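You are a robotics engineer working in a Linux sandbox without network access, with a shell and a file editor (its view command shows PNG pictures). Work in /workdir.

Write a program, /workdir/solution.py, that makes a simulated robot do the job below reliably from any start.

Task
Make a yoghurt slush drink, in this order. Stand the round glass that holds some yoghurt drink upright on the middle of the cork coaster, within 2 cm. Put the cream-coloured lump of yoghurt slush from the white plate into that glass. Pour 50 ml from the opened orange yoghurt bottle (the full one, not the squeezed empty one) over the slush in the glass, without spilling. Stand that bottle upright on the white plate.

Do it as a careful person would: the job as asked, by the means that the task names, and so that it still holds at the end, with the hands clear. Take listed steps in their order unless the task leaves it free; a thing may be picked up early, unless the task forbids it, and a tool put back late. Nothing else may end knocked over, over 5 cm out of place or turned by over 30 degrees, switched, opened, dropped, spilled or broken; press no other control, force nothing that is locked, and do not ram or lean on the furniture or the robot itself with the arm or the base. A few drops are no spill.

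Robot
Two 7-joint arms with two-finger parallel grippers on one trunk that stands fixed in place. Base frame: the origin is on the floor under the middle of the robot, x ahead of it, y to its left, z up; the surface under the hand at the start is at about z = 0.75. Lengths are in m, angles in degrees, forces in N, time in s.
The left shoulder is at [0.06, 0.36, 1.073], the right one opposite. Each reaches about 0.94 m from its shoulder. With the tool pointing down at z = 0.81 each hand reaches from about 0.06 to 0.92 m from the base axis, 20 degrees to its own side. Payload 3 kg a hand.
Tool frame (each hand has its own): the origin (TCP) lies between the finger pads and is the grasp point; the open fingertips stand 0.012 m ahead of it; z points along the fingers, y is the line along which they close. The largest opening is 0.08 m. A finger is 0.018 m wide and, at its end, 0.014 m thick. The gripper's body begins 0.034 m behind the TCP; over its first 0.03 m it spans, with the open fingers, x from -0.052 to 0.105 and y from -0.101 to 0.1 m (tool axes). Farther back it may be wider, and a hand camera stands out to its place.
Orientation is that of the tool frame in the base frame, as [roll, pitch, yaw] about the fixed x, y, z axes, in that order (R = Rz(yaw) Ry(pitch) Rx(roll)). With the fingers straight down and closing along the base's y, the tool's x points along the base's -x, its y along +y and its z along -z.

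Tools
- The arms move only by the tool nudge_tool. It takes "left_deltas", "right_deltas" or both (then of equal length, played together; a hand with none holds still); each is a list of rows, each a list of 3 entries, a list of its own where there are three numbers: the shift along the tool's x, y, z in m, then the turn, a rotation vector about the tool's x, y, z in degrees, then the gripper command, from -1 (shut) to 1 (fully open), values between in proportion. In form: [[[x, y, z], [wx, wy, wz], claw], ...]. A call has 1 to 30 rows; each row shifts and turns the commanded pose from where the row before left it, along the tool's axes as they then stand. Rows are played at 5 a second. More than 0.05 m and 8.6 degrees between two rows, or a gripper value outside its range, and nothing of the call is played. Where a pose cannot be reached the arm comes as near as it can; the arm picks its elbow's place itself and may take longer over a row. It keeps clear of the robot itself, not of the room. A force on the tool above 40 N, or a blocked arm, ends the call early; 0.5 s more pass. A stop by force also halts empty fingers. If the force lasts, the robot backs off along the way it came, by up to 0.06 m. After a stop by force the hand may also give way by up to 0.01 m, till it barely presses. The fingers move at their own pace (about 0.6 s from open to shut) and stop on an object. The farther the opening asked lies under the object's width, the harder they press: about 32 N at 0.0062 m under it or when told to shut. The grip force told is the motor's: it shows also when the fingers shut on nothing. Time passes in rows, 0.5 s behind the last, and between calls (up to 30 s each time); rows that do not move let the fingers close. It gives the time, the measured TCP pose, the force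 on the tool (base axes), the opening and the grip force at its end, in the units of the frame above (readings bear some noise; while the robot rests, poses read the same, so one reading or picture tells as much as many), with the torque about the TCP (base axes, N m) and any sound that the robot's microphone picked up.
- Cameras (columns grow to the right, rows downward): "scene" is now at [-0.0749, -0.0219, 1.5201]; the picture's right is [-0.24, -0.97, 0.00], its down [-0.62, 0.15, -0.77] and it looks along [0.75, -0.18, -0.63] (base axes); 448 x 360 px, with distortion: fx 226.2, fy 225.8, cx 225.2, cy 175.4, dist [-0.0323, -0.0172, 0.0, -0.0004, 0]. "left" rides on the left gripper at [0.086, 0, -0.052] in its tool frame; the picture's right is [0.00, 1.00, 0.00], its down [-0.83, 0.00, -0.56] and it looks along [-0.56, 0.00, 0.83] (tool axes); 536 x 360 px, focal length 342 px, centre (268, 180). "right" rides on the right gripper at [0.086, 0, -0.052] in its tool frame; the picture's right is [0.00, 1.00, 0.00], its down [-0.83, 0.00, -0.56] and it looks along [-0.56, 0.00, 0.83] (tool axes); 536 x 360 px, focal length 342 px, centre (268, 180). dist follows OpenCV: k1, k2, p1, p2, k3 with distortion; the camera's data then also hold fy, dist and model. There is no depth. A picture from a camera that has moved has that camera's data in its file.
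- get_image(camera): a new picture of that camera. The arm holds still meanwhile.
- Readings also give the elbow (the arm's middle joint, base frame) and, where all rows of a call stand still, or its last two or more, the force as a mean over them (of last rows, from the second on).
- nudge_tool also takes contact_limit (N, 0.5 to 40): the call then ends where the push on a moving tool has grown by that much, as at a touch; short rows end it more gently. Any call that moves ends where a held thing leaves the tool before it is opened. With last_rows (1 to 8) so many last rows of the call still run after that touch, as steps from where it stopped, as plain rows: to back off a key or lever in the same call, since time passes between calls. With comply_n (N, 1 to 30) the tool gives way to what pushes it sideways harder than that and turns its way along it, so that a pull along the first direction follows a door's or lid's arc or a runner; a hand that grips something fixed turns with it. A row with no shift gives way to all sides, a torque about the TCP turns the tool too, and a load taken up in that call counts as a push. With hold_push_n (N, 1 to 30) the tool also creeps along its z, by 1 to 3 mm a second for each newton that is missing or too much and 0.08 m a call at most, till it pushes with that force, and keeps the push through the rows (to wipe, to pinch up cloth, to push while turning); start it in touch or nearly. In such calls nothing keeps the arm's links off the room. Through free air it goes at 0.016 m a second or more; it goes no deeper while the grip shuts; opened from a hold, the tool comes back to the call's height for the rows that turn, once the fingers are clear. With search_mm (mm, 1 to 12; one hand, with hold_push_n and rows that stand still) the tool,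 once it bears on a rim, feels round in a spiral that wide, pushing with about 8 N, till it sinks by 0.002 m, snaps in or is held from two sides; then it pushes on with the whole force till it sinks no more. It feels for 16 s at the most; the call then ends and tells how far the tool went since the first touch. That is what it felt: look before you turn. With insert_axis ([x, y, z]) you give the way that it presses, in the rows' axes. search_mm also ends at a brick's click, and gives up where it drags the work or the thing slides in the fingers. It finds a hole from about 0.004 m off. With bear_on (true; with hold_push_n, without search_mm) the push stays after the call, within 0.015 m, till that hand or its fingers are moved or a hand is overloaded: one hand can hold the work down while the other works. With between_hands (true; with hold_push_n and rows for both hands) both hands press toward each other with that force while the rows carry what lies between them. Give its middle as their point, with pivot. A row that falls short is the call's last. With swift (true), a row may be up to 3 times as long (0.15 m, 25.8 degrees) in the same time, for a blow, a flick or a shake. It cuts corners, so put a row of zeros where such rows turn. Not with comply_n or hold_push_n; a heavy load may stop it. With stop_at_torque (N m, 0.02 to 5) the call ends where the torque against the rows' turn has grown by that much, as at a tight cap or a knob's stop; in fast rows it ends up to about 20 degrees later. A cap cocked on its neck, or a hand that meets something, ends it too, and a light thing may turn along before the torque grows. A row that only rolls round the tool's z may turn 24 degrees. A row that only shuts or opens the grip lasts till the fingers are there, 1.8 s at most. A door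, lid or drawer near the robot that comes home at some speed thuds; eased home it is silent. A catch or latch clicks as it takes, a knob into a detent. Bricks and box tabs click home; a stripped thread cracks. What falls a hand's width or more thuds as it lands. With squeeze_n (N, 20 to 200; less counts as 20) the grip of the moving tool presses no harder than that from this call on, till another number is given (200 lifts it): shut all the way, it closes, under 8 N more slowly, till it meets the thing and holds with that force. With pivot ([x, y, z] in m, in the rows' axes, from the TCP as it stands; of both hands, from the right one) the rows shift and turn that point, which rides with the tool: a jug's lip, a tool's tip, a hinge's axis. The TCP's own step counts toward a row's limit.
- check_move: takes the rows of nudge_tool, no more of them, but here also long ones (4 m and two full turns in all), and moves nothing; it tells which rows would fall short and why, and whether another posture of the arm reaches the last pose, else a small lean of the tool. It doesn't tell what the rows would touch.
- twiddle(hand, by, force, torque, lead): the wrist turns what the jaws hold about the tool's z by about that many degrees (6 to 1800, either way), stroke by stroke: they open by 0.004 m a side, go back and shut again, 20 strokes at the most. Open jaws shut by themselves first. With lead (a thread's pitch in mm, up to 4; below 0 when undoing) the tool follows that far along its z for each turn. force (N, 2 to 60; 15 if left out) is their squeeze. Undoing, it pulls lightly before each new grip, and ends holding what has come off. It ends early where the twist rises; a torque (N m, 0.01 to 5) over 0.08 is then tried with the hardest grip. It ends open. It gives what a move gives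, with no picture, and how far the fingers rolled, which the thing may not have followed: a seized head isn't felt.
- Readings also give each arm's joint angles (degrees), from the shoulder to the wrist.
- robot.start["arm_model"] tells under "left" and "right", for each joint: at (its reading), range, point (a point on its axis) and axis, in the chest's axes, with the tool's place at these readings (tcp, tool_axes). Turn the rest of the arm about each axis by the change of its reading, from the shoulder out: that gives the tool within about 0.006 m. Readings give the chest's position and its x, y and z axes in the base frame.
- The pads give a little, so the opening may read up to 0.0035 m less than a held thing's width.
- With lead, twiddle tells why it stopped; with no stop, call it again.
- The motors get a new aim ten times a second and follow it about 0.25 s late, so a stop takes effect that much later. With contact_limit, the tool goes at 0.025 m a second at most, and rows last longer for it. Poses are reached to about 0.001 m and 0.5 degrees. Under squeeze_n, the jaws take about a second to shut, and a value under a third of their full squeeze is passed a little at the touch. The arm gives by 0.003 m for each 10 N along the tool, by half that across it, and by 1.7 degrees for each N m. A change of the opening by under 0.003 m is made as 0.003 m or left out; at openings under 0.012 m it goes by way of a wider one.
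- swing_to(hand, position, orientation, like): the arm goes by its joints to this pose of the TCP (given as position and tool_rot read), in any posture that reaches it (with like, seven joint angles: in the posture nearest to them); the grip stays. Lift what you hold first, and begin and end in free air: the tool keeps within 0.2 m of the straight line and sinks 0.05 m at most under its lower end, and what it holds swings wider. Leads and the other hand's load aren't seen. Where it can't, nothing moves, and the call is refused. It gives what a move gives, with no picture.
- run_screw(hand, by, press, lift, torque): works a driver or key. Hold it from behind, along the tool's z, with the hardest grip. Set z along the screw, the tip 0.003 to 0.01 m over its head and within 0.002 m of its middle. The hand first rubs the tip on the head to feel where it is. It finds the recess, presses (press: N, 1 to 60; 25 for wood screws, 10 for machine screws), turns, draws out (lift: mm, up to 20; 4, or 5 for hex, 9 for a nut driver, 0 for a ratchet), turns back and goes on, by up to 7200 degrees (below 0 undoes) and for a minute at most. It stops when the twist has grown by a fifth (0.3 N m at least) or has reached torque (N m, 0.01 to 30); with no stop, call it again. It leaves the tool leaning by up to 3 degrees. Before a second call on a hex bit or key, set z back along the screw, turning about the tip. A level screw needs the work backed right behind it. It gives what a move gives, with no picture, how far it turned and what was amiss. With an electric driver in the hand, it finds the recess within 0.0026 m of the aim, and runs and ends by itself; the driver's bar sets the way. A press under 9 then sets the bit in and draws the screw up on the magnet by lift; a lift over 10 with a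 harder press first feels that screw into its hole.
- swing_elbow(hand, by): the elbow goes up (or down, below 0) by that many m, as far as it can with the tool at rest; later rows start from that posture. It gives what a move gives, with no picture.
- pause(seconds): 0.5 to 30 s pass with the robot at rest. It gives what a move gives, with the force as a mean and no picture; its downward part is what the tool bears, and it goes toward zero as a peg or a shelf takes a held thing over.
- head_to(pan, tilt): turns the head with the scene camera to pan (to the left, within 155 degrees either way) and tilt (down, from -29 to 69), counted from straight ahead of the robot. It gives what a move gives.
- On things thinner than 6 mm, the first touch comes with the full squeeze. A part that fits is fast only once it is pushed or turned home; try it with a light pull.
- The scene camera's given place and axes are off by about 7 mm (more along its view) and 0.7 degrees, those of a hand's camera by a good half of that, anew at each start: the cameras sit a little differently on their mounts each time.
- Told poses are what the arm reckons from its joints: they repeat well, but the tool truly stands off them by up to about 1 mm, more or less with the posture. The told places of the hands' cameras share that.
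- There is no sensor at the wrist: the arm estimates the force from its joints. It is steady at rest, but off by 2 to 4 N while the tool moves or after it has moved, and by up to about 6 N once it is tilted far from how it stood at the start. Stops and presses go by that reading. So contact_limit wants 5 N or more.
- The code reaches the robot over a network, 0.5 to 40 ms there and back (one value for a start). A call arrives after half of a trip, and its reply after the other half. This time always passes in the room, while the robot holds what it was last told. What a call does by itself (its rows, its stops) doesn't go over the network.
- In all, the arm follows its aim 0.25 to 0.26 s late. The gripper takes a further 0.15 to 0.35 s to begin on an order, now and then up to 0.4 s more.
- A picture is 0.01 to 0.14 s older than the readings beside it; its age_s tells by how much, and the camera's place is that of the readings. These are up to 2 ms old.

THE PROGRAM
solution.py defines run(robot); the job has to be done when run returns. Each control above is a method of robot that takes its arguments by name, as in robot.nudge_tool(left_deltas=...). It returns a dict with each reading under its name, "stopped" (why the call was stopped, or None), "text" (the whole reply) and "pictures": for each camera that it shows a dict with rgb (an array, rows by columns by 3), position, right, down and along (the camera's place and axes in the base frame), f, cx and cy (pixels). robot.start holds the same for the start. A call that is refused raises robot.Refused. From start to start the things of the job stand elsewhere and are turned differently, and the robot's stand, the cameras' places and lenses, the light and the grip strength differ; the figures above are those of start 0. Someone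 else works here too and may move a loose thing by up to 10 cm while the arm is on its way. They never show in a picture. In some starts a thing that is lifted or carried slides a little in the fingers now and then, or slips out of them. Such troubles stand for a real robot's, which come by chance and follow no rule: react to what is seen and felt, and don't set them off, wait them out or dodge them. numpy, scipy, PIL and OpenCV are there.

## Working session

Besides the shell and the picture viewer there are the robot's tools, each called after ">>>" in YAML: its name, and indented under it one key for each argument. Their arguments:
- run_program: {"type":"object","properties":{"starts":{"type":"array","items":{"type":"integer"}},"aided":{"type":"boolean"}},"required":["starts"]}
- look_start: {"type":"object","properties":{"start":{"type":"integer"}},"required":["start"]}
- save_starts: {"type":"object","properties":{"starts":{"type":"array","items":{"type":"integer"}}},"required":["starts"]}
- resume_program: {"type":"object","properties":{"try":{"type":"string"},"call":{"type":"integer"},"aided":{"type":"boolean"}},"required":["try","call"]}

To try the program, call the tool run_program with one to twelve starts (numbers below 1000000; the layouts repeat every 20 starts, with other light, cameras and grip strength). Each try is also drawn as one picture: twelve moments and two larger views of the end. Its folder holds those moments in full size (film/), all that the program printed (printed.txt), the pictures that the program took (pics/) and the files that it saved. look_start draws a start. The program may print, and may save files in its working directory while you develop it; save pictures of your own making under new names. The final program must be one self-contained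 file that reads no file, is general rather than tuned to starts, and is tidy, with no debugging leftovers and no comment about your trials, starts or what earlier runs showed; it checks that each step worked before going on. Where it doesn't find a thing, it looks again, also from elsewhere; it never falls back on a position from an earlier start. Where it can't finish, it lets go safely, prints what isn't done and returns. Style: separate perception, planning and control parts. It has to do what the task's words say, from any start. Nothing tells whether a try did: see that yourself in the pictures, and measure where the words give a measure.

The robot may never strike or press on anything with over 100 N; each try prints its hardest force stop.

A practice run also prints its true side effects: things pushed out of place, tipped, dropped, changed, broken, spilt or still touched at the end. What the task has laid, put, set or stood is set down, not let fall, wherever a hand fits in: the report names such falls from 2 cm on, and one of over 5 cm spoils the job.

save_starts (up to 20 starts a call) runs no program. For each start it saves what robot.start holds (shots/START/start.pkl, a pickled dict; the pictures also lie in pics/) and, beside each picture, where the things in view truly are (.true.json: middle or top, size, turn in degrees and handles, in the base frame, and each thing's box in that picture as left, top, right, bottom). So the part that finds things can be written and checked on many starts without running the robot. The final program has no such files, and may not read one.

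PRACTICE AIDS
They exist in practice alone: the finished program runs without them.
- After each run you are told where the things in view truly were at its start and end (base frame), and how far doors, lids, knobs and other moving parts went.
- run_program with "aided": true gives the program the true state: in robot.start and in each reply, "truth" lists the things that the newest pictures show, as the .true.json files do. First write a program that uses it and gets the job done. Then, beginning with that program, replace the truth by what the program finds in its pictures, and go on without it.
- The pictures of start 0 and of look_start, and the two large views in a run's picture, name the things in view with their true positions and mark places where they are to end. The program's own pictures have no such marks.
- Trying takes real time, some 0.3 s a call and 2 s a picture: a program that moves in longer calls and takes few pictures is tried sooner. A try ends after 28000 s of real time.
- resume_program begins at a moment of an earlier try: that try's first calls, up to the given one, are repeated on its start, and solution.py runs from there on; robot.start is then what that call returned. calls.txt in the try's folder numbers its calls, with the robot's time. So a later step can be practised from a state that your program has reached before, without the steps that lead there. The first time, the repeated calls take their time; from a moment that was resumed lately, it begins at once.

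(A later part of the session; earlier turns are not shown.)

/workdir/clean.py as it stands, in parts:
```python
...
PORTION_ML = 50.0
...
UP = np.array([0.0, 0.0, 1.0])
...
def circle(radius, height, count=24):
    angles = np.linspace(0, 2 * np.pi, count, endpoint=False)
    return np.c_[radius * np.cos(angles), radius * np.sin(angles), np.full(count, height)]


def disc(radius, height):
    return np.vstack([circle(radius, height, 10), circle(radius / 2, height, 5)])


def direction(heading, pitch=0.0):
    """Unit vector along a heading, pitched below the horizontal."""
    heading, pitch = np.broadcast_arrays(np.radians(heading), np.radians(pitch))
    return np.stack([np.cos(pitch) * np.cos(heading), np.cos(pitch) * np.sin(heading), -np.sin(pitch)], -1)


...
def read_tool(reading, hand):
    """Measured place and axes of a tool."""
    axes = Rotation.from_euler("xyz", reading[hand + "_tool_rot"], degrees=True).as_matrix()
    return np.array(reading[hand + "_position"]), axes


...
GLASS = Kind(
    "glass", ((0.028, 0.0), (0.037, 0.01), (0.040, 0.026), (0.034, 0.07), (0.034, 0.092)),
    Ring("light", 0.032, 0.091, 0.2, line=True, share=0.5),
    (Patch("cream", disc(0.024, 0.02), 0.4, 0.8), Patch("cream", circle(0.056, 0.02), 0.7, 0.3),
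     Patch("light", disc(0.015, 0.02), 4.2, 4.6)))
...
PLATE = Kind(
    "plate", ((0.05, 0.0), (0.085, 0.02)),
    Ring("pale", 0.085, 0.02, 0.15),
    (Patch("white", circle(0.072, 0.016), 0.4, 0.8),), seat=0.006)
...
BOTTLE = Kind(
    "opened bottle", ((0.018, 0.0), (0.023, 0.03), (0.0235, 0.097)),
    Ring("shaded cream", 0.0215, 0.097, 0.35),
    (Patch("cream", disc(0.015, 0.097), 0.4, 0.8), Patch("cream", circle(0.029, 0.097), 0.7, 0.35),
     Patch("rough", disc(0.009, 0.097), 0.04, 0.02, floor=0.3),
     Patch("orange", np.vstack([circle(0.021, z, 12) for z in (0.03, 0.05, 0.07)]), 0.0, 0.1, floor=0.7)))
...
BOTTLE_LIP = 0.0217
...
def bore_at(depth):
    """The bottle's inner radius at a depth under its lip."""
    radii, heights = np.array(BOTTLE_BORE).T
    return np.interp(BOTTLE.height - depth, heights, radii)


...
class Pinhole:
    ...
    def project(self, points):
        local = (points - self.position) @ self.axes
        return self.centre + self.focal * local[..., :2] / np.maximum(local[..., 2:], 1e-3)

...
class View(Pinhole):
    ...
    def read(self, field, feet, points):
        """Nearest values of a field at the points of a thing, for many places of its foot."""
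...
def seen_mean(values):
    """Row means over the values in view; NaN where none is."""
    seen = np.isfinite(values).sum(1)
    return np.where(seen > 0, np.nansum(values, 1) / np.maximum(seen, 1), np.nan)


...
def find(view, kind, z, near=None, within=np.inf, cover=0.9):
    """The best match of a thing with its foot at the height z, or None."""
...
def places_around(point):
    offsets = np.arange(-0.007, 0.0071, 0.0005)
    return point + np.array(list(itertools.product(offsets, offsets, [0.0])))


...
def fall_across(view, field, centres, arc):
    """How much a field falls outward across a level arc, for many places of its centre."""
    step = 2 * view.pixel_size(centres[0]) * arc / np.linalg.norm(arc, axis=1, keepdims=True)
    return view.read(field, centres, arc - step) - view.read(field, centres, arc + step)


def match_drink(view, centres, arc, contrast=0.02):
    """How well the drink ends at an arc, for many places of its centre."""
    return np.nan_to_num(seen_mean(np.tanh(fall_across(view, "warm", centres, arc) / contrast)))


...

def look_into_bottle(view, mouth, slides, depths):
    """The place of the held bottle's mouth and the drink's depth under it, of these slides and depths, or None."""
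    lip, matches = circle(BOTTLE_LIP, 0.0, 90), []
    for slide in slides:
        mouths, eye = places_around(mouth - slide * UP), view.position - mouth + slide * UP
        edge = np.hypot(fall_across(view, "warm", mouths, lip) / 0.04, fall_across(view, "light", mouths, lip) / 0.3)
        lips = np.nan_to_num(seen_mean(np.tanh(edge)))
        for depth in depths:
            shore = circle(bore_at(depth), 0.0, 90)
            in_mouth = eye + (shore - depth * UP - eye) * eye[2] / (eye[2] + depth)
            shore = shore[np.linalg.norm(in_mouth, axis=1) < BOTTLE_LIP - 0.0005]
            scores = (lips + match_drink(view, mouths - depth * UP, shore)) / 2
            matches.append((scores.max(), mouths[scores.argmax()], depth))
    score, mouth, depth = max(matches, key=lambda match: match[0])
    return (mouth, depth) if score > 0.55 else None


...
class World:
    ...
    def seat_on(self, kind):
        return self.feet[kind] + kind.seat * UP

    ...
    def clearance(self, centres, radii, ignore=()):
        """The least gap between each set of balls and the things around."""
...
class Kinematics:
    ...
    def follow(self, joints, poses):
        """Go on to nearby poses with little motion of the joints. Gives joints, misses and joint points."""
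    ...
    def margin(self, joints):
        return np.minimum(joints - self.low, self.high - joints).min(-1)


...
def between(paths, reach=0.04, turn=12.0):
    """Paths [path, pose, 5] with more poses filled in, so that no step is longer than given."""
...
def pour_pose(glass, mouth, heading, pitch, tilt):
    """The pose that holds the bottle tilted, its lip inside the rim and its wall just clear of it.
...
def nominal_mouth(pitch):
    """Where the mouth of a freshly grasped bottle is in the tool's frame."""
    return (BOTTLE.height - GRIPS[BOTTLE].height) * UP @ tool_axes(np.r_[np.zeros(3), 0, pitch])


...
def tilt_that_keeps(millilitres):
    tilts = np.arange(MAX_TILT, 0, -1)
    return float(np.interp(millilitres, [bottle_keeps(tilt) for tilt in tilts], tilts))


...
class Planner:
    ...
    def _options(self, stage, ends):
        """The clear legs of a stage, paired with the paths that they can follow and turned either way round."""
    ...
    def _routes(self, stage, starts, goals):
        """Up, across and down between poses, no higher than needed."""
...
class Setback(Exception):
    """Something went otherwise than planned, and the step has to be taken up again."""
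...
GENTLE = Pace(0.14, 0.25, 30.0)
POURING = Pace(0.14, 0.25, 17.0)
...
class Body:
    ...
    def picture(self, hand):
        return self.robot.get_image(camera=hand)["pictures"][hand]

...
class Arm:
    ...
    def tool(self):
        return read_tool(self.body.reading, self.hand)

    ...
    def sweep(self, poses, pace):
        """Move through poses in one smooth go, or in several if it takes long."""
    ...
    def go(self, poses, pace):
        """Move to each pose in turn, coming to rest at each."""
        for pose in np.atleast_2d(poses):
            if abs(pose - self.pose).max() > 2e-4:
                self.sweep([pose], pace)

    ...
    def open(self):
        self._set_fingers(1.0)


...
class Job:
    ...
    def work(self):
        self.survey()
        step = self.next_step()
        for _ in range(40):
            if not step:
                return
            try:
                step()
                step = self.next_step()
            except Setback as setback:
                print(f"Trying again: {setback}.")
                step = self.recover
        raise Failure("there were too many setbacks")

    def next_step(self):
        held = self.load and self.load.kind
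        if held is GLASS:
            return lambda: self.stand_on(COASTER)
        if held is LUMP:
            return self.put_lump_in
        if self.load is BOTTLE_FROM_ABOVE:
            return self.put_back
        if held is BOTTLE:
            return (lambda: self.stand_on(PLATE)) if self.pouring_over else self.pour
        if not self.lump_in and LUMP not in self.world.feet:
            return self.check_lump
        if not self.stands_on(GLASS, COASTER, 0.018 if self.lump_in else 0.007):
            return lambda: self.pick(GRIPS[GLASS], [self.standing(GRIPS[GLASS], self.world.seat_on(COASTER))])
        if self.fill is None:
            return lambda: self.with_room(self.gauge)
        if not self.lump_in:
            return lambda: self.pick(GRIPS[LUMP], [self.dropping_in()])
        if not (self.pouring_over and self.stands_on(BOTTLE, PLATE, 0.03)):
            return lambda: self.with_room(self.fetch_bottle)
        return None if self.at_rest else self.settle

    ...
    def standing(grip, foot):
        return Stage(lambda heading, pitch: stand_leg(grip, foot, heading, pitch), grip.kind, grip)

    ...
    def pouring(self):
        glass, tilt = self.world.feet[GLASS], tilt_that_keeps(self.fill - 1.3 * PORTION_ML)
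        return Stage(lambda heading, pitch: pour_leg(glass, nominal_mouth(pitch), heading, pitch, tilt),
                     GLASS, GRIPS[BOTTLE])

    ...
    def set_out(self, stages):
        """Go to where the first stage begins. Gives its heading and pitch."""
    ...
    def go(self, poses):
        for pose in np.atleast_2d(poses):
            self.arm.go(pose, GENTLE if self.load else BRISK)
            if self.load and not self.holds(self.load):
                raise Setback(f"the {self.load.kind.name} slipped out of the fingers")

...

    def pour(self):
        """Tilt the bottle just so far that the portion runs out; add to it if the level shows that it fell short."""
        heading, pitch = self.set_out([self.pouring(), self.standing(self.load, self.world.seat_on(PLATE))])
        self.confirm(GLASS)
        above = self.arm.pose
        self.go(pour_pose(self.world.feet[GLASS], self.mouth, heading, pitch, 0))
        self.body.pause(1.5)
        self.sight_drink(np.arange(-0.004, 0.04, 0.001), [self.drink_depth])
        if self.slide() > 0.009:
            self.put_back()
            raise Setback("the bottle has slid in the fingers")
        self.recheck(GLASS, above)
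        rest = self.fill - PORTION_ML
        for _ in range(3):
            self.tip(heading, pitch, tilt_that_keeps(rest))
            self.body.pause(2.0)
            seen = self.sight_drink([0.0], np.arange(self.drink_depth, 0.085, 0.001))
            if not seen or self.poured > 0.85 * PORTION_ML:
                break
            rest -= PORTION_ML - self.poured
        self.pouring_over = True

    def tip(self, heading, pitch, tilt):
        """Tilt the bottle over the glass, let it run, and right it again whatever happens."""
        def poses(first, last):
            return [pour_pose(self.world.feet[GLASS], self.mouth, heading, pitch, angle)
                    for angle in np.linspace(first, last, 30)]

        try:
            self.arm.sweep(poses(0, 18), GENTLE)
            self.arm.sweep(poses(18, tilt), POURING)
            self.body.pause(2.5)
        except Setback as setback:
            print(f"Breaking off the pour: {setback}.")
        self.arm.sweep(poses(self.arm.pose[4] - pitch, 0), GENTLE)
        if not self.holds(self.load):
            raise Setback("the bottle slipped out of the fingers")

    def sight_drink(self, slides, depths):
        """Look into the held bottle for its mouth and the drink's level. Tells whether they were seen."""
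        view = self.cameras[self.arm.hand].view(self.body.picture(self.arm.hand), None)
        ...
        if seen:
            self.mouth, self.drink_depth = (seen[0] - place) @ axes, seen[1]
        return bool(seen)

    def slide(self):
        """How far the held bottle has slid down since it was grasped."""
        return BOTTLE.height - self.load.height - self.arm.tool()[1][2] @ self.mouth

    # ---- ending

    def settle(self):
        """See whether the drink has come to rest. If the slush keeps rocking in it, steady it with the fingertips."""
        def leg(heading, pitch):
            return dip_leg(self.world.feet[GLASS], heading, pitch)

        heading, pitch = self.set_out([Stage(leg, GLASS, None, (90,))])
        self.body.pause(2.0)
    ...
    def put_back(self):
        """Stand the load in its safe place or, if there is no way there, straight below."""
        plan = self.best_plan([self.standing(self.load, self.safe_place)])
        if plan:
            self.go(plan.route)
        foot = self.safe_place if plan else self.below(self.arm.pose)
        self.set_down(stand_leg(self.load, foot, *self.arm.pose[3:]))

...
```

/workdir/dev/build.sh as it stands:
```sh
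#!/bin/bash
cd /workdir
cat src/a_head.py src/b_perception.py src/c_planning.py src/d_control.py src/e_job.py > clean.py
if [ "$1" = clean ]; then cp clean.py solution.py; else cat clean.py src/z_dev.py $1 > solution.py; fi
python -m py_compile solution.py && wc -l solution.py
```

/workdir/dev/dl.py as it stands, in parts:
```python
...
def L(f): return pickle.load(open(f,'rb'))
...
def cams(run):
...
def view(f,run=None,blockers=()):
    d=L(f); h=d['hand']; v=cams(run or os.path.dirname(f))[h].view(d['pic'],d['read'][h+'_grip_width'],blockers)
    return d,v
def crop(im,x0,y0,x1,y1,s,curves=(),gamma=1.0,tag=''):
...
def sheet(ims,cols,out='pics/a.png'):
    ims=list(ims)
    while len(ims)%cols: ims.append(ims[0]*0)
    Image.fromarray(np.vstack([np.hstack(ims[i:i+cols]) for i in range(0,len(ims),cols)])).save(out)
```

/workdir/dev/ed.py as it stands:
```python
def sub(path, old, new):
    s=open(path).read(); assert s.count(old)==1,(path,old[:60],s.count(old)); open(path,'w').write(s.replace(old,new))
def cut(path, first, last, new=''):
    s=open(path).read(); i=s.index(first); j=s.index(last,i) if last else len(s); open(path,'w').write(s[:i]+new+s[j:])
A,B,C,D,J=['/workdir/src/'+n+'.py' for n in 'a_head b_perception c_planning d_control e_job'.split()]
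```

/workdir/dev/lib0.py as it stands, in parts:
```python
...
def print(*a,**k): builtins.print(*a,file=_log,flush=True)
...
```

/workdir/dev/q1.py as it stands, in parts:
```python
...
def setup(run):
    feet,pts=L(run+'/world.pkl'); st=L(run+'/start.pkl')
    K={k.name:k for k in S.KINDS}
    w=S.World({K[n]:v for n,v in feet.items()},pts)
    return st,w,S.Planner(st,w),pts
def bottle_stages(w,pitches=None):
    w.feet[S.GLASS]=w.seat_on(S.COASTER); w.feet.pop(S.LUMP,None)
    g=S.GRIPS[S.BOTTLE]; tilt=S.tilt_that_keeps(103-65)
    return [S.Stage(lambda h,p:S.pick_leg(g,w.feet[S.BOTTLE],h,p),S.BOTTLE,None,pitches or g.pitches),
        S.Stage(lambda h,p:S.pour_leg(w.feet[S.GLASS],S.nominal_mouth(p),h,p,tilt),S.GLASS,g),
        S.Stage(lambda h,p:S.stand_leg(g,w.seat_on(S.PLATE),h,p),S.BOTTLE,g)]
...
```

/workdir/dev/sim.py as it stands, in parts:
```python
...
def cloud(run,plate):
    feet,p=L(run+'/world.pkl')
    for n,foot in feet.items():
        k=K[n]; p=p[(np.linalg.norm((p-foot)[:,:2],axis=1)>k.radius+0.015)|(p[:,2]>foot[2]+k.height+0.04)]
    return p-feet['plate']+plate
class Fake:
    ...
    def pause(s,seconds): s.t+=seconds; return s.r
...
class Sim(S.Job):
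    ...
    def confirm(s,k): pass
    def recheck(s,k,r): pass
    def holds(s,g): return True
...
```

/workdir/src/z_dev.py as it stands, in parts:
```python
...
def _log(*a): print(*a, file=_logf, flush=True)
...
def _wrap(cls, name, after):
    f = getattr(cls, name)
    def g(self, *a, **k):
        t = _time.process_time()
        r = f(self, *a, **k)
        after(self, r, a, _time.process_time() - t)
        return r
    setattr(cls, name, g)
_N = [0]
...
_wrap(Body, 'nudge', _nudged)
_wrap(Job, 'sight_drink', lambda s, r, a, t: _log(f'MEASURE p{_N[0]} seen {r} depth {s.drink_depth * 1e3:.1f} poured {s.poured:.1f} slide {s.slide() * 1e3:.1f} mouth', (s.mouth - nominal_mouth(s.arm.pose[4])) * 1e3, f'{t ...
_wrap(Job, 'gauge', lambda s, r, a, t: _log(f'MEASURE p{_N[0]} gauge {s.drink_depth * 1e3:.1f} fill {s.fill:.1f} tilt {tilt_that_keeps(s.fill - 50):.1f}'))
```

View /workdir/pics/a.png

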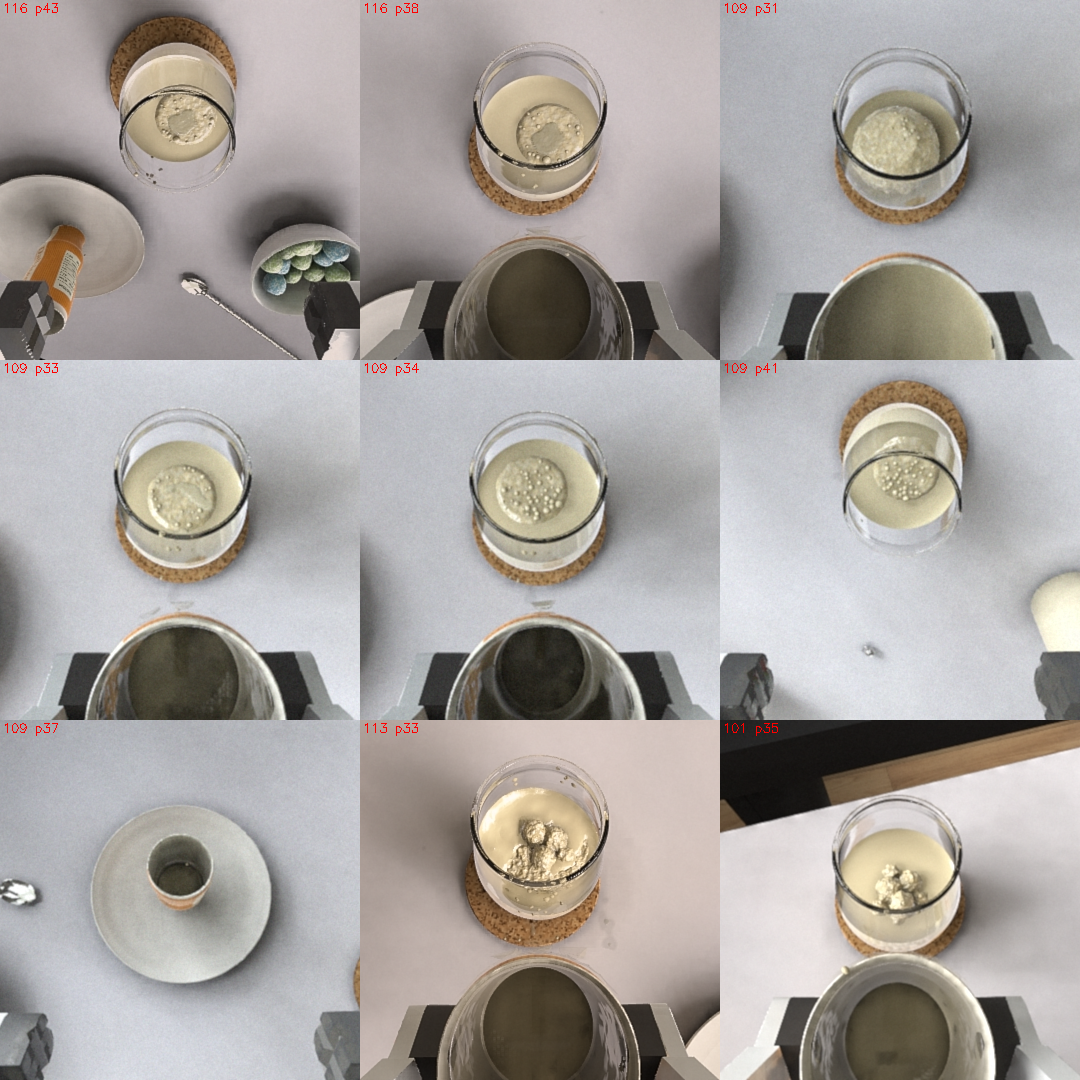

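```bash
cd /workdir && cat > dev/r1.py <<'EOF'
from dl import *
import re
def cases():
    out=[]
    for run in sorted(glob.glob('runs/0[1-9]*')):
        if int(run[5:8])<17 or not os.path.exists(run+'/start.pkl'): continue
        fs=[f for f in sorted(glob.glob(run+'/p[0-9][0-9].pkl'))[15:] if 'sight_drink' in L(f).get('by',[])]
        for i,f in enumerate(fs): out.append((run,f,i))
    return out
def load(run,f):
    d=L(f); h=d['hand']; v=cams(run)[h].view(d['pic'],None); p,a=S.read_tool(d['read'],h)
    hd=np.degrees(np.arctan2(a[0,1],-a[1,1])); pitch=np.degrees(np.arctan2(-a[2,2],a[:,2]@S.direction(hd)))
    return d,v,p,a,pitch
if __name__=='__main__':
    import pickle
    out=[]; last=None
    for run,f,i in cases():
        d,v,p,a,pitch=load(run,f)
        if i==0:
            r=S.look_into_bottle(v,p+a@S.nominal_mouth(pitch),np.arange(-0.004,0.04,0.001),[0.007]); last=r and (r[0]-p)@a
        elif last is not None: out.append((run,f,p+a@last,pitch))
    pickle.dump(out,open('dev/after.pkl','wb')); print(len(out),[(o[1][5:-4],round(o[3])) for o in out])
EOF
python dev/r1.py
```

```text
12 [('019_start16/p20', 46), ('019_start45/p20', 38), ('020_start26/p33', 38), ('020_start29/p35', 46), ('020_start33/p33', 46), ('031_start101/p35', 38), ('031_start106/p33', 46), ('031_start109/p33', 46), ('031_start109/p34', 46), ('031_start113/p33', 46), ('031_start116/p38', 46), ('031_start118/p33', 46)]
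```

```bash
cd /workdir && cat > dev/r2.py <<'EOF'
from r1 import *
ims=[]
for run,f,mouth,pitch in L('dev/after.pkl'):
    d,v,p,a,_=load(run,f)
    r=S.look_into_bottle(v,mouth,[0.0],np.arange(0.007,0.085,0.001))
    m,dep=r if r else (mouth,0.01)
    cur=[(v.project(m+S.circle(S.BOTTLE_LIP,0,40)),(255,0,0)),(v.project(m+S.circle(S.bore_at(dep),-dep,24)),(0,255,0))]
    ims.append(crop(d['pic']['rgb'],140,220,400,360,1.35 and 1,cur,0.55,f'{f[9:-4]} {dep*1e3:.0f}'))
    w=np.nan_to_num(v.fields['warm'])*1800+20
    ims.append(crop(w,140,220,400,360,1))
sheet(ims,4)
im=Image.open('pics/a.png'); im.resize((int(im.width*1.25),int(im.height*1.25))).save('pics/a.png')
EOF
python dev/r2.py
```

```text
(no output)
```

View /workdir/pics/a.png

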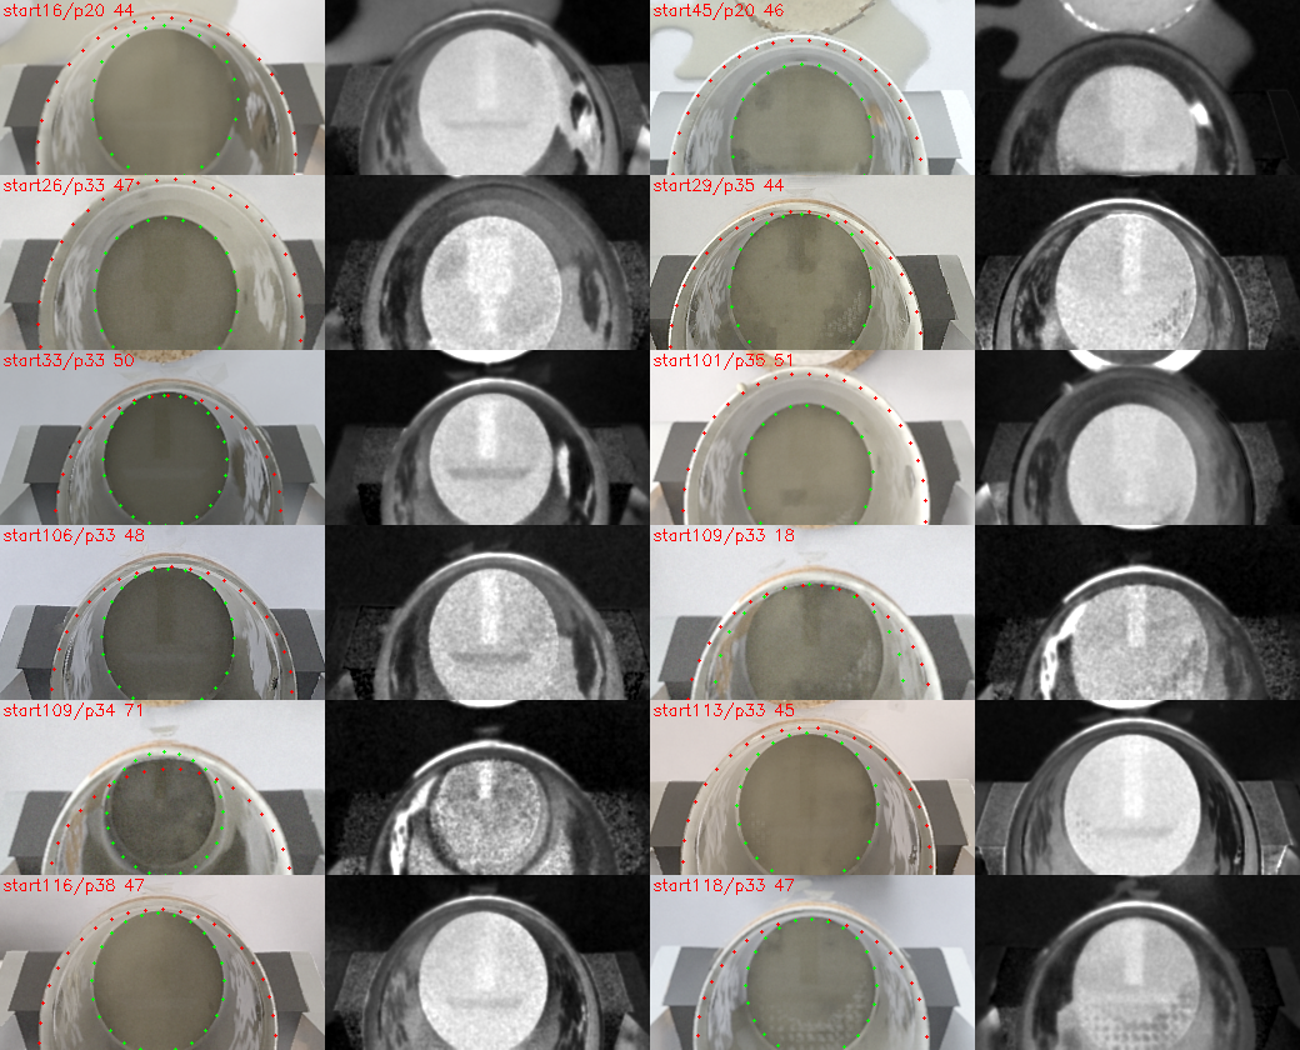

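```bash
cd /workdir && cat > dev/r3.py <<'EOF'
from r1 import *
depths=np.arange(0.007,0.08,0.001)
def curves(v,mouth):
    out=[]
    eye=v.position-mouth
    for dep in depths:
        shore=S.circle(S.bore_at(dep),0,90)
        in_mouth=eye+(shore-dep*S.UP-eye)*eye[2]/(eye[2]+dep)
        shore=shore[np.linalg.norm(in_mouth,axis=1)<S.BOTTLE_LIP-0.0005]
        c=S.places_around(mouth-dep*S.UP)
        w=S.fall_across(v,'warm',c,shore); l=-S.fall_across(v,'light',c,shore)
        a=np.nan_to_num(S.seen_mean(np.tanh(w/0.02)))
        b=np.nan_to_num(S.seen_mean(np.tanh(w/0.03+l/0.2)))
        e=np.nan_to_num(S.seen_mean(np.tanh(np.maximum(w/0.03,l/0.15))))
        out.append((a.max(),b.max(),e.max()))
    return np.array(out)
for run,f,mouth,pitch in L('dev/after.pkl'):
    d,v,p,a,_=load(run,f); C=curves(v,mouth); s=f[9:-4].ljust(14)
    for k in range(3):
        i=C[:,k].argmax(); far=abs(depths-depths[i])>0.0075; j=np.flatnonzero(far)[C[far,k].argmax()]
        s+=f' | {depths[i]*1e3:.0f} {C[i,k]:.2f} ({depths[j]*1e3:.0f} {C[j,k]:.2f})'
    print(s, 'eye',((v.position-mouth)[2]*1e3).round(1))
EOF
python dev/r3.py
```

```text
start16/p20    | 46 0.85 (38 0.65) | 45 0.89 (13 0.72) | 45 0.86 (12 0.73) eye 76.5
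start45/p20    | 47 0.89 (38 0.74) | 46 0.97 (20 0.80) | 46 0.98 (20 0.84) eye 82.7
start26/p33    | 47 0.96 (39 0.66) | 47 1.00 (39 0.69) | 47 0.99 (39 0.71) eye 76.7
start29/p35    | 44 0.94 (36 0.75) | 44 0.99 (11 0.82) | 43 0.97 (7 0.86) eye 79.3
start33/p33    | 49 0.98 (57 0.73) | 49 0.99 (27 0.76) | 49 0.98 (41 0.78) eye 88.1
start101/p35   | 50 0.98 (58 0.83) | 50 1.00 (58 0.79) | 50 0.99 (58 0.81) eye 83.8
start106/p33   | 48 0.90 (40 0.70) | 47 0.98 (39 0.77) | 47 0.97 (39 0.81) eye 82.6
start109/p33   | 28 0.82 (7 0.78) | 7 0.94 (45 0.90) | 45 0.98 (7 0.95) eye 81.5
start109/p34   | 72 0.92 (20 0.80) | 71 1.00 (79 0.92) | 70 0.99 (78 0.93) eye 81.4
start113/p33   | 46 0.99 (38 0.72) | 46 0.99 (38 0.81) | 45 0.98 (37 0.77) eye 80.0
start116/p38   | 47 0.97 (39 0.68) | 47 0.99 (39 0.77) | 47 0.97 (39 0.78) eye 84.3
start118/p33   | 47 0.86 (39 0.64) | 46 0.95 (33 0.72) | 47 0.94 (18 0.83) eye 86.7
```

```bash
cd /workdir && cat > dev/r3.py <<'EOF'
from r1 import *
depths=np.arange(0.007,0.08,0.001)
def curves(v,mouth):
    out=[]
    eye=v.position-mouth
    for dep in depths:
        shore=S.circle(S.bore_at(dep),0,90)
        in_mouth=eye+(shore-dep*S.UP-eye)*eye[2]/(eye[2]+dep)
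        shore=shore[np.linalg.norm(in_mouth,axis=1)<S.BOTTLE_LIP-0.0005]
        c=S.places_around(mouth-dep*S.UP)
        w=S.fall_across(v,'warm',c,shore); l=-S.fall_across(v,'light',c,shore)
        a=np.nan_to_num(S.seen_mean(np.tanh(w/0.02)))
        b=np.nan_to_num(S.seen_mean(np.tanh(w/0.03+l/0.2)))
        e=np.nan_to_num(S.seen_mean(np.tanh(np.maximum(w/0.03,l/0.15))))
        inner=[np.nan_to_num(S.seen_mean(np.tanh(abs(v.read(fl,c,0.88*shore)-v.read(fl,c,0.6*shore))/k)),nan=1) for fl,k in (('warm',0.05),('light',0.4))]
        out.append(((a-inner[0]).max(),(b-inner[0]-inner[1]).max(),(e-inner[0]-inner[1]).max()))
    return np.array(out)
for run,f,mouth,pitch in L('dev/after.pkl'):
    d,v,p,a,_=load(run,f); C=curves(v,mouth); s=f[9:-4].ljust(14)
    for k in range(3):
        i=C[:,k].argmax(); far=depths<depths[i]-0.0075; j=np.flatnonzero(far)[C[far,k].argmax()] if far.any() else 0
        s+=f' | {depths[i]*1e3:.0f} {C[i,k]:.2f} ({depths[j]*1e3:.0f} {C[j,k]:.2f})'
    print(s)
EOF
python dev/r3.py
```

```text
start16/p20    | 45 0.78 (37 0.36) | 45 0.57 (37 0.18) | 46 0.54 (38 0.33)
start45/p20    | 47 0.78 (38 0.49) | 47 0.54 (39 0.21) | 47 0.54 (39 0.24)
start26/p33    | 47 0.81 (39 0.38) | 48 0.55 (40 0.02) | 48 0.54 (40 0.02)
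start29/p35    | 44 0.79 (36 0.47) | 44 0.51 (36 0.08) | 44 0.51 (36 0.09)
start33/p33    | 50 0.85 (42 0.25) | 49 0.57 (41 -0.13) | 49 0.56 (26 -0.09)
start101/p35   | 50 0.89 (42 0.36) | 51 0.53 (43 0.06) | 51 0.52 (43 0.09)
start106/p33   | 48 0.72 (40 0.42) | 48 0.45 (40 0.11) | 48 0.45 (40 0.10)
start109/p33   | 46 0.53 (20 0.38) | 45 0.46 (12 0.09) | 45 0.59 (37 0.14)
start109/p34   | 72 0.62 (44 0.35) | 79 0.42 (70 0.24) | 79 0.40 (70 0.25)
start113/p33   | 46 0.90 (38 0.39) | 46 0.64 (38 0.10) | 46 0.62 (38 0.09)
start116/p38   | 47 0.85 (39 0.30) | 47 0.60 (39 0.01) | 47 0.58 (39 0.02)
start118/p33   | 47 0.75 (39 0.46) | 47 0.54 (35 0.08) | 47 0.52 (39 0.10)
```

```bash
cd /workdir && python - <<'EOF'
import sys; sys.path.insert(0,'dev')
from ed import *
cut(B,'''def look_into_bottle(''',None,'''def shore_in_sight(view, mouth, depth):
    """The part of the drink's edge, at a depth under the lip, that shows through the bottle's mouth."""
    shore, eye = circle(bore_at(depth), 0.0, 90), view.position - mouth
    in_mouth = eye + (shore - depth * UP - eye) * eye[2] / (eye[2] + depth)
    return shore[np.linalg.norm(in_mouth, axis=1) < BOTTLE_LIP - 0.0005]


def find_mouth(view, mouth, depth):
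    """Where the mouth of the held bottle is, which may have slid down, or None. The drink's depth is known."""
    lip, matches = circle(BOTTLE_LIP, 0.0, 90), []
    for slide in np.arange(-0.004, 0.04, 0.001):
        mouths, shore = places_around(mouth - slide * UP), shore_in_sight(view, mouth - slide * UP, depth)
        edge = np.hypot(fall_across(view, "warm", mouths, lip) / 0.04, fall_across(view, "light", mouths, lip) / 0.3)
        scores = (np.nan_to_num(seen_mean(np.tanh(edge))) + match_drink(view, mouths - depth * UP, shore)) / 2
        matches.append((scores.max(), mouths[scores.argmax()]))
    score, mouth = max(matches, key=lambda match: match[0])
    return mouth if score > 0.55 else None


def find_level(view, mouth):
    """How deep under the lip of the held bottle the drink stands, or None: it is an even, dark and warm disc."""
    depths, scores = np.arange(0.003, 0.085, 0.001), []
    for depth in depths:
        centres, shore = places_around(mouth - depth * UP), shore_in_sight(view, mouth, depth)
        edge = fall_across(view, "warm", centres, shore) / 0.03 - fall_across(view, "light", centres, shore) / 0.2
        score = seen_mean(np.tanh(edge))
        for field, contrast in (("warm", 0.05), ("light", 0.4)):
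            unevenness = abs(view.read(field, centres, 0.88 * shore) - view.read(field, centres, 0.6 * shore))
            score -= seen_mean(np.tanh(unevenness / contrast))
        scores.append(np.nan_to_num(score).max())
    return depths[np.argmax(scores)] if max(scores) > 0.33 else None

''')
EOF
dev/build.sh; cat > dev/r4.py <<'EOF'
from r1 import *
last=None
for run,f,i in cases():
    d,v,p,a,pitch=load(run,f)
    if i==0 or last is None:
        m=S.find_mouth(v,p+a@S.nominal_mouth(pitch),0.007); last=None if m is None else (m-p)@a
    if last is not None: print(f[5:-4],i,S.find_level(v,p+a@last),end='; ')
EOF
python dev/r4.py; cat > dev/q5.py <<'EOF'
from q1 import *
st,w,P,pts=setup('runs/031_start106'); stages=bottle_stages(w); w.feet.pop(S.BOTTLE)
pose=np.array([0.3703,0.0748,0.9068,450,46.]); q=np.array([-18,37,53,139,-75,-12,-170.]); stg=stages[2]
parents,options,legs,lc=P._options(stg,pose[None]); routes,rc=P._routes(stg,pose[None][parents],legs[:,0])
arm=P.arms['right']; paths=np.hstack([routes,legs]); j=q[None][parents]; M=[];C=[];G=[]
for poses in np.moveaxis(S.between(paths,0.06,15),1,0)[1:]:
    j,miss,points=arm.follow(j,poses); fa=points[:,5,None]+np.linspace(0,1,6)[:,None]*(points[:,3]-points[:,5])[:,None]
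    M.append(miss); C.append(np.minimum(w.clearance(fa,0.075,(S.BOTTLE,)),fa[...,2].min(1)-S.TABLE-0.075)); G.append(arm.margin(j))
print()
for i in range(len(parents)): print(options[i],round(lc[i],1),round(rc[i],1),routes[i,1,2].round(2),'miss',(np.max(M,0)[i]*1e3).round(),'clear',(np.min(C,0)[i]*1e3).round(),np.argmin(C,0)[i],'margin',np.min(G,0)[i].round())
EOF
python dev/q5.py | awk 'NR%2==1'
```

```text
1498 solution.py
019_start16/p19 0 0.004; 019_start16/p20 1 0.045000000000000005; 019_start45/p19 0 0.006; 019_start45/p20 1 0.047; 020_start26/p31 0 0.007; 020_start26/p33 1 0.048; 020_start29/p33 0 0.006; 020_start29/p35 1 0.044000000000000004; 020_start33/p31 0 0.008; 020_start33/p33 1 0.049; 031_start101/p33 0 0.003; 031_start101/p35 1 0.051000000000000004; 031_start106/p31 0 0.008; 031_start106/p33 1 0.048; 031_start109/p31 0 0.008; 031_start109/p33 1 0.045000000000000005; 031_start109/p34 2 0.079; 031_start113/p31 0 0.007; 031_start113/p33 1 0.046000000000000006; 031_start116/p36 0 0.008; 031_start116/p38 1 0.047; 031_start118/p31 0 0.008; 031_start118/p33 1 0.047; 
[540.  46.] 0.0 0.0 0.91 miss 303.0 clear 169.0 0 margin 0.0
[555.  46.] 0.0 0.0 0.91 miss 309.0 clear 169.0 0 margin 0.0
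[570.  46.] 0.0 0.0 0.91 miss 304.0 clear 170.0 0 margin 0.0
[585.  46.] 0.0 0.0 0.91 miss 304.0 clear 170.0 0 margin 0.0
[600.  46.] 0.0 0.0 0.91 miss 304.0 clear 170.0 0 margin 0.0
[615.  46.] 0.0 0.0 0.91 miss 304.0 clear 171.0 0 margin 0.0
[630.  46.] 0.0 0.0 0.91 miss 304.0 clear 171.0 0 margin 0.0
[645.  46.] 0.0 0.0 0.91 miss 304.0 clear 127.0 21 margin 0.0
[660.  46.] 0.0 0.0 0.91 miss 305.0 clear 36.0 23 margin 0.0
[675.  46.] 0.0 0.0 0.91 miss 304.0 clear 16.0 23 margin 0.0
[690.  46.] 0.2 0.0 0.91 miss 305.0 clear 44.0 23 margin 0.0
[705.  46.] 0.2 0.0 0.91 miss 304.0 clear 64.0 23 margin 0.0
[720.  46.] 0.0 0.0 0.91 miss 305.0 clear 129.0 23 margin 0.0
[390.  46.] 0.0 0.0 0.91 miss 145.0 clear 100.0 22 margin 0.0
[420.  46.] 0.0 0.0 0.91 miss 110.0 clear 102.0 19 margin 0.0
[450.  46.] 0.0 0.0 0.91 miss 87.0 clear 111.0 19 margin 0.0
[480.  46.] 0.0 0.0 0.91 miss 199.0 clear 117.0 19 margin 0.0
[510.  46.] 0.0 0.0 0.91 miss 274.0 clear 140.0 19 margin 0.0
```

```bash
cd /workdir && python dev/q5.py | awk 'NR%2==0' | head -15; grep -B1 -A3 "PLAN right" runs/031_start106/log.txt | grep -A6 "46.0\]" | cut -c1-200 | head -30;  cat /tmp/s3.txt | grep -c . ; grep "TOP\|FAIL" /tmp/s3.txt | cut -c1-220
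```

```text
[180.  46.] 0.0 0.0 0.91 miss 375.0 clear -68.0 5 margin 0.0
[195.  46.] 0.0 0.0 0.91 miss 378.0 clear -65.0 6 margin 0.0
[210.  46.] 0.0 0.0 0.91 miss 378.0 clear -64.0 6 margin 0.0
[225.  46.] 0.0 0.0 0.91 miss 376.0 clear -60.0 7 margin 0.0
[240.  46.] 0.0 0.0 0.91 miss 371.0 clear -57.0 7 margin 0.0
[255.  46.] 0.0 0.0 0.91 miss 361.0 clear -53.0 8 margin 0.0
[270.  46.] 0.0 0.0 0.91 miss 346.0 clear -47.0 9 margin 0.0
[285.  46.] 0.0 0.0 0.91 miss 325.0 clear -40.0 10 margin 0.0
[300.  46.] 0.0 0.0 0.91 miss 290.0 clear -31.0 12 margin 0.0
[315.  46.] 0.0 0.0 0.91 miss 239.0 clear -23.0 19 margin 0.0
[330.  46.] 0.2 0.0 0.91 miss 177.0 clear -48.0 19 margin 0.0
[345.  46.] 0.2 0.0 0.91 miss 126.0 clear -48.0 23 margin 0.0
[360.  46.] 0.0 0.0 0.91 miss 107.0 clear -37.0 23 margin 0.0
[375.  46.] 0.0 0.0 0.91 miss 147.0 clear 7.0 23 margin 0.0
[405.  46.] 0.0 0.0 0.91 miss 101.0 clear 87.0 23 margin 0.0
PLAN right (1.64, [[390.0, 46.0], [450.0, 46.0], [255.0, 46.0]], 'z', array([1.008, 0.981, 0.981])) 02:53:04
    t150.8 r n12 [0.7008, 0.1181, 0.9806] w 0.0796 F [1.3, 0.0, -0.8] q [26, 38, 8, 92, -45, 8, -136] 
  p28 spot opened bottle 0.015 (1.0, array([0.779, 0.166, 0.75 ]), '')
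    t152.3 r n5 [0.7573, 0.1544, 0.8794] w 0.0796 F [-0.1, -0.7, 0.3] q [28, 62, 8, 67, -44, 11, -140] 
--
  plans right n=26 0.1s 1.26
PLAN right (1.26, [[450.0, 46.0], [255.0, 46.0]], 'z', array([0.868, 0.954, 0.954])) 02:53:24
    t166.6 r n24 [0.3695, 0.0788, 0.9524] w 0.0424 F [0.7, 0.3, 0.2] q [-34, 43, 72, 142, -69, 1, -177] 
  p30 spot glass 0.015 (1.0, array([0.37 , 0.166, 0.756]), '')
    t168.2 r n5 [0.3713, 0.0789, 0.9042] w 0.0424 F [1.6, -0.4, 0.3] q [-15, 36, 51, 138, -73, -13, -170] 
--
  plans right n=0 0.0s []
PLAN right None 02:55:09
--
PLAN right (0.48, [[390.0, 46.0]], 'z', array([0.906, 0.893, 0.893])) 02:55:10
    t194.1 r n24 [0.7782, 0.1686, 0.8922] w 0.0424 F [-0.2, -0.6, -0.2] q [29, 66, 11, 56, -36, 16, -150] 
    t195.4 r n4 [0.779, 0.1656, 0.8682] w 0.0424 F [0.6, -0.3, -1.3] q [30, 69, 9, 55, -36, 14, -148] 
    t200.8 r n27 [0.7802, 0.1661, 0.8283] w 0.0424 F [1.2, -0.6, 0.0] q [30, 76, 10, 49, -36, 14, -150] stopped in row 25 (right hand): the force on the tool changed by as much as was asked; the comma
--
  plans right n=17 0.0s 0.22
PLAN right (0.22, [[285.0, 90.0]], 'z', array([0.981, 1.2  , 1.2  ])) 02:55:42
39
16 16 017_start1 opened bottle [0.62 0.42] t95 cpu14 miss0  ('gla', 'r', 1.2, [210, 95]) FAIL no clear way was found to work with the opened bottle[('gla', 'l', 0.0, [210, 90], False)]
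```

```bash
cd /workdir && tail -3 /tmp/s3.txt | cut -c1-200; pgrep -fa sim.py; python - <<'EOF'
import sys; sys.path.insert(0,'dev')
from ed import *
sub(J,'''                step = self.recover
''','''                step = self.recover
            except NoWay as no_way:
                if not self.load:
                    raise
                print(f"Taking another grip: {no_way}.")
                step = self.put_back
''')
cut(J,'''    def pour(self):''','''    # ---- ending''','''    def pour(self):
        """Tilt the bottle just so far that the portion runs out; add to it if the level shows that it fell short."""
        heading, pitch = self.set_out([self.pouring(), self.standing(self.load, self.world.seat_on(PLATE))])
        self.confirm(GLASS)
        above = self.arm.pose
        self.go(pour_pose(self.world.feet[GLASS], self.mouth, heading, pitch, 0))
        self.check_grip()
        self.recheck(GLASS, above)
        rest = self.fill - PORTION_ML
        for _ in range(3):
            tipped = self.tip(heading, pitch, tilt_that_keeps(rest))
            depth = find_level(*self.look_into_bottle())
            self.drink_depth = depth or self.drink_depth
            if self.poured > 0.85 * PORTION_ML or (tipped and not depth):
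                break
            if tipped:
                rest -= min(PORTION_ML - self.poured, 0.4 * PORTION_ML)
        self.pouring_over = True

    def look_into_bottle(self):
        """A view into the held bottle once the drink is still, and where its mouth should be."""
        self.body.pause(2.0)
        place, axes = self.arm.tool()
        return self.cameras[self.arm.hand].view(self.body.picture(self.arm.hand), None), place + axes @ self.mouth

    def check_grip(self):
        """See where the bottle's mouth is in the hand. If the bottle has slid far, stand it down for a new grip."""
        mouth = find_mouth(*self.look_into_bottle(), self.drink_depth)
        if mouth is not None:
            place, axes = self.arm.tool()
            self.mouth = (mouth - place) @ axes
            if mouth[2] - place[2] < BOTTLE.height - self.load.height - 0.009:
                self.put_back()
                raise Setback("the bottle has slid in the fingers")

    def tip(self, heading, pitch, tilt):
        """Tilt the bottle over the glass, let it run, and right it again. Tells whether the tilt was reached."""
        def poses(first, last):
            return [pour_pose(self.world.feet[GLASS], self.mouth, heading, pitch, angle)
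                    for angle in np.linspace(first, last, 30)]

        try:
            self.arm.sweep(poses(0, 18), GENTLE)
            self.arm.sweep(poses(18, tilt), POURING)
            self.body.pause(2.5)
        except Setback as setback:
            print(f"Breaking off the pour: {setback}.")
        reached = self.arm.pose[4] - pitch
        self.arm.sweep(poses(reached, 0), GENTLE)
        if not self.holds(self.load):
            raise Setback("the bottle slipped out of the fingers")
        return reached > tilt - 1

''')
s=open('src/z_dev.py').read()
i=s.index("_wrap(Job, 'sight_drink'"); j=s.index("\n",i)
s=s[:i]+'''_wrap(Job, 'check_grip', lambda s, r, a, t: _log(f'MEASURE p{_N[0]} mouth', (s.mouth - nominal_mouth(s.arm.pose[4])) * 1e3, f'{t:.1f}s'))
def _spy(name):
    f = globals()[name]
    def g(*a):
        r = f(*a); _log(f'MEASURE p{_N[0]}', name, r); return r
    globals()[name] = g
for _n in ('find_level', 'shows_sloshing', 'shows_slush', 'find_mouth'): _spy(_n)'''+s[j:]
open('src/z_dev.py','w').write(s)
EOF
dev/build.sh; for s in 113 118 101; do echo == $s; tail -22 runs/031_start$s/log.txt | grep "^    t" | cut -c1-100| tail -12; done
```

```text
    top=sum(x[4] for x in j.log); worst=max((x for x in j.log if x[2]),key=lambda x:x[2])
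                                        ~~~^^^^^^^^^^^^^^^^^^^^^^^^^^^^^^^^^^^^^^^^^^^^^^
ValueError: max() iterable argument is empty
1511 solution.py
== 113
    t207.3 l n23 [0.568, 0.0227, 0.9647] w 0.0799 F [-2.2, 0.4, 0.2] q [18, 18, 17, 112, -7, 51, -82
    t215.2 l n3 [0.568, 0.0226, 0.965] w 0.0 F [-2.1, 0.5, 0.3] q [18, 18, 17, 112, -7, 51, -82] 
    t217.8 l n5 [0.5657, 0.021, 0.8628] w 0.0 F [0.0, 0.7, 0.0] q [19, 28, 15, 114, -11, 39, -79] 
    t220.7 l n12 [0.5654, 0.0199, 0.8193] w 0.0 F [0.3, 0.0, -0.1] q [20, 33, 14, 114, -13, 35, -77]
    t228.0 l n11 [0.5667, 0.0205, 0.8282] w 0.0 F [1.3, 0.1, -0.5] q [20, 32, 14, 114, -13, 36, -78]
    t229.3 l n4 [0.5658, 0.0202, 0.9132] w 0.0 F [1.3, 1.0, -1.6] q [18, 23, 17, 114, -9, 45, -80] 
    t230.4 l n3 [0.5673, 0.023, 0.9638] w 0.0 F [-1.1, 1.5, -1.5] q [17, 18, 18, 112, -7, 51, -81] 
    t232.2 l n3 [0.5672, 0.0229, 0.9636] w 0.0799 F [-1.2, 1.5, -1.4] q [17, 18, 18, 112, -7, 51, -8
    t242.2 l n23 [0.3608, 0.5609, 1.1994] w 0.0799 F [-0.7, -0.3, 0.6] q [-15, -37, -14, 134, -8, 83
== 118
    t210.7 r n19 [0.4091, 0.0401, 0.9751] w 0.0796 F [-0.9, 2.5, 0.3] q [6, 14, 51, 120, -34, 66, -4
    t215.0 r n19 [0.2999, 0.1166, 0.9635] w 0.0796 F [0.3, 1.7, -0.6] q [-7, 18, 72, 128, -22, 49, -
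    t223.5 r n3 [0.3001, 0.1167, 0.9636] w 0.0 F [0.4, 1.7, -0.7] q [-7, 18, 72, 128, -22, 49, -131]
    t226.0 r n5 [0.2968, 0.1146, 0.8629] w 0.0 F [-0.7, 2.4, 0.2] q [8, 29, 54, 129, -39, 39, -120] 
    t228.9 r n12 [0.2971, 0.1158, 0.819] w 0.0 F [-0.3, 1.3, -0.7] q [14, 34, 47, 128, -45, 36, -116
    t236.1 r n11 [0.297, 0.1154, 0.8286] w 0.0 F [-0.4, 2.6, 0.0] q [12, 33, 49, 128, -43, 37, -117]
    t237.4 r n4 [0.2969, 0.1148, 0.913] w 0.0 F [-0.5, 2.5, -0.2] q [1, 23, 63, 130, -30, 43, -126] 
    t238.5 r n3 [0.2999, 0.1174, 0.9635] w 0.0 F [-1.0, 3.2, 0.3] q [-7, 17, 72, 128, -22, 48, -131]
    t240.2 r n3 [0.2998, 0.1175, 0.9635] w 0.08 F [-1.0, 2.8, 0.6] q [-7, 17, 72, 128, -22, 48, -131
    t250.6 r n26 [0.3606, -0.5589, 1.2031] w 0.08 F [0.4, 3.7, -0.6] q [-120, 79, 136, 127, -50, 117
== 101
    t200.8 l n17 [0.4895, -0.1787, 0.8979] w 0.0429 F [1.1, 2.1, 0.2] q [42, 42, -2, 89, 58, 70, 53]
    t202.2 l n4 [0.4894, -0.1817, 0.8743] w 0.0429 F [-1.2, 2.4, -0.7] q [42, 44, -2, 88, 58, 69, 52
    t207.2 l n27 [0.4893, -0.182, 0.8346] w 0.0429 F [-0.3, 3.0, 2.2] q [41, 49, -1, 86, 59, 67, 49]
    t208.7 l n3 [0.4893, -0.182, 0.8345] w 0.08 F [-0.4, 2.9, 2.0] q [41, 49, -1, 86, 59, 67, 50] 
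    t211.0 l n4 [0.5062, -0.165, 0.8861] w 0.08 F [1.2, 2.1, -0.3] q [39, 44, -2, 87, 57, 71, 52] 
    t212.6 l n5 [0.5663, -0.1046, 0.9726] w 0.08 F [0.1, 3.3, -0.2] q [33, 39, -4, 82, 52, 83, 56] 
    t215.7 l n12 [0.3481, 0.1332, 0.9621] w 0.08 F [1.6, -1.3, 0.2] q [43, -22, -6, 160, -3, 42, 55]
    t223.5 l n18 [0.3586, 0.5609, 1.1991] w 0.08 F [0.5, -0.3, 0.1] q [4, -42, -28, 133, -18, 86, 60
```

```bash
cd /workdir && sed -i 's/worst=max((x for x in j.log if x\[2\]),key=lambda x:x\[2\])/worst=max((x for x in j.log if x[2]),key=lambda x:x[2],default=())/' dev/sim.py && export OMP_NUM_THREADS=1 OPENBLAS_NUM_THREADS=1; (nohup python dev/sim.py m 39 120 > /tmp/s3.txt 2>&1 &) ; cat > dev/r5.py <<'EOF'
from dl import *
ims=[]
for run in sorted(glob.glob('runs/0[2-9]*')):
    if not os.path.exists(run+'/world.pkl'): continue
    for f in sorted(glob.glob(run+'/p[0-9][0-9].pkl'))[15:]:
        d=L(f)
        if 'check_lump' in d['by'] and 'confirm' in d['by'] and 'search' not in d['by']:
            d,v=view(f); g=d['feet']['glass']; s=S.find(v,S.GLASS,g[2],g,0.015,0.65); g=s.foot
            r=v.read("rough",S.places_around(g),np.vstack([S.disc(0.009,0.038),S.disc(0.006,0.038)]))
            val=np.percentile(r,15,axis=1).max()
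            c=v.project(g+0.04*S.UP).astype(int)
            ims.append(crop(d['pic']['rgb'],c[0]-55,c[1]-55,c[0]+55,c[1]+55,2,tag=f'{f[14:-4]} {val:.3f} {np.mean(r>0.018,1).max():.2f}'))
sheet(ims,6)
EOF
python dev/r5.py
```

```text
(no output)
```

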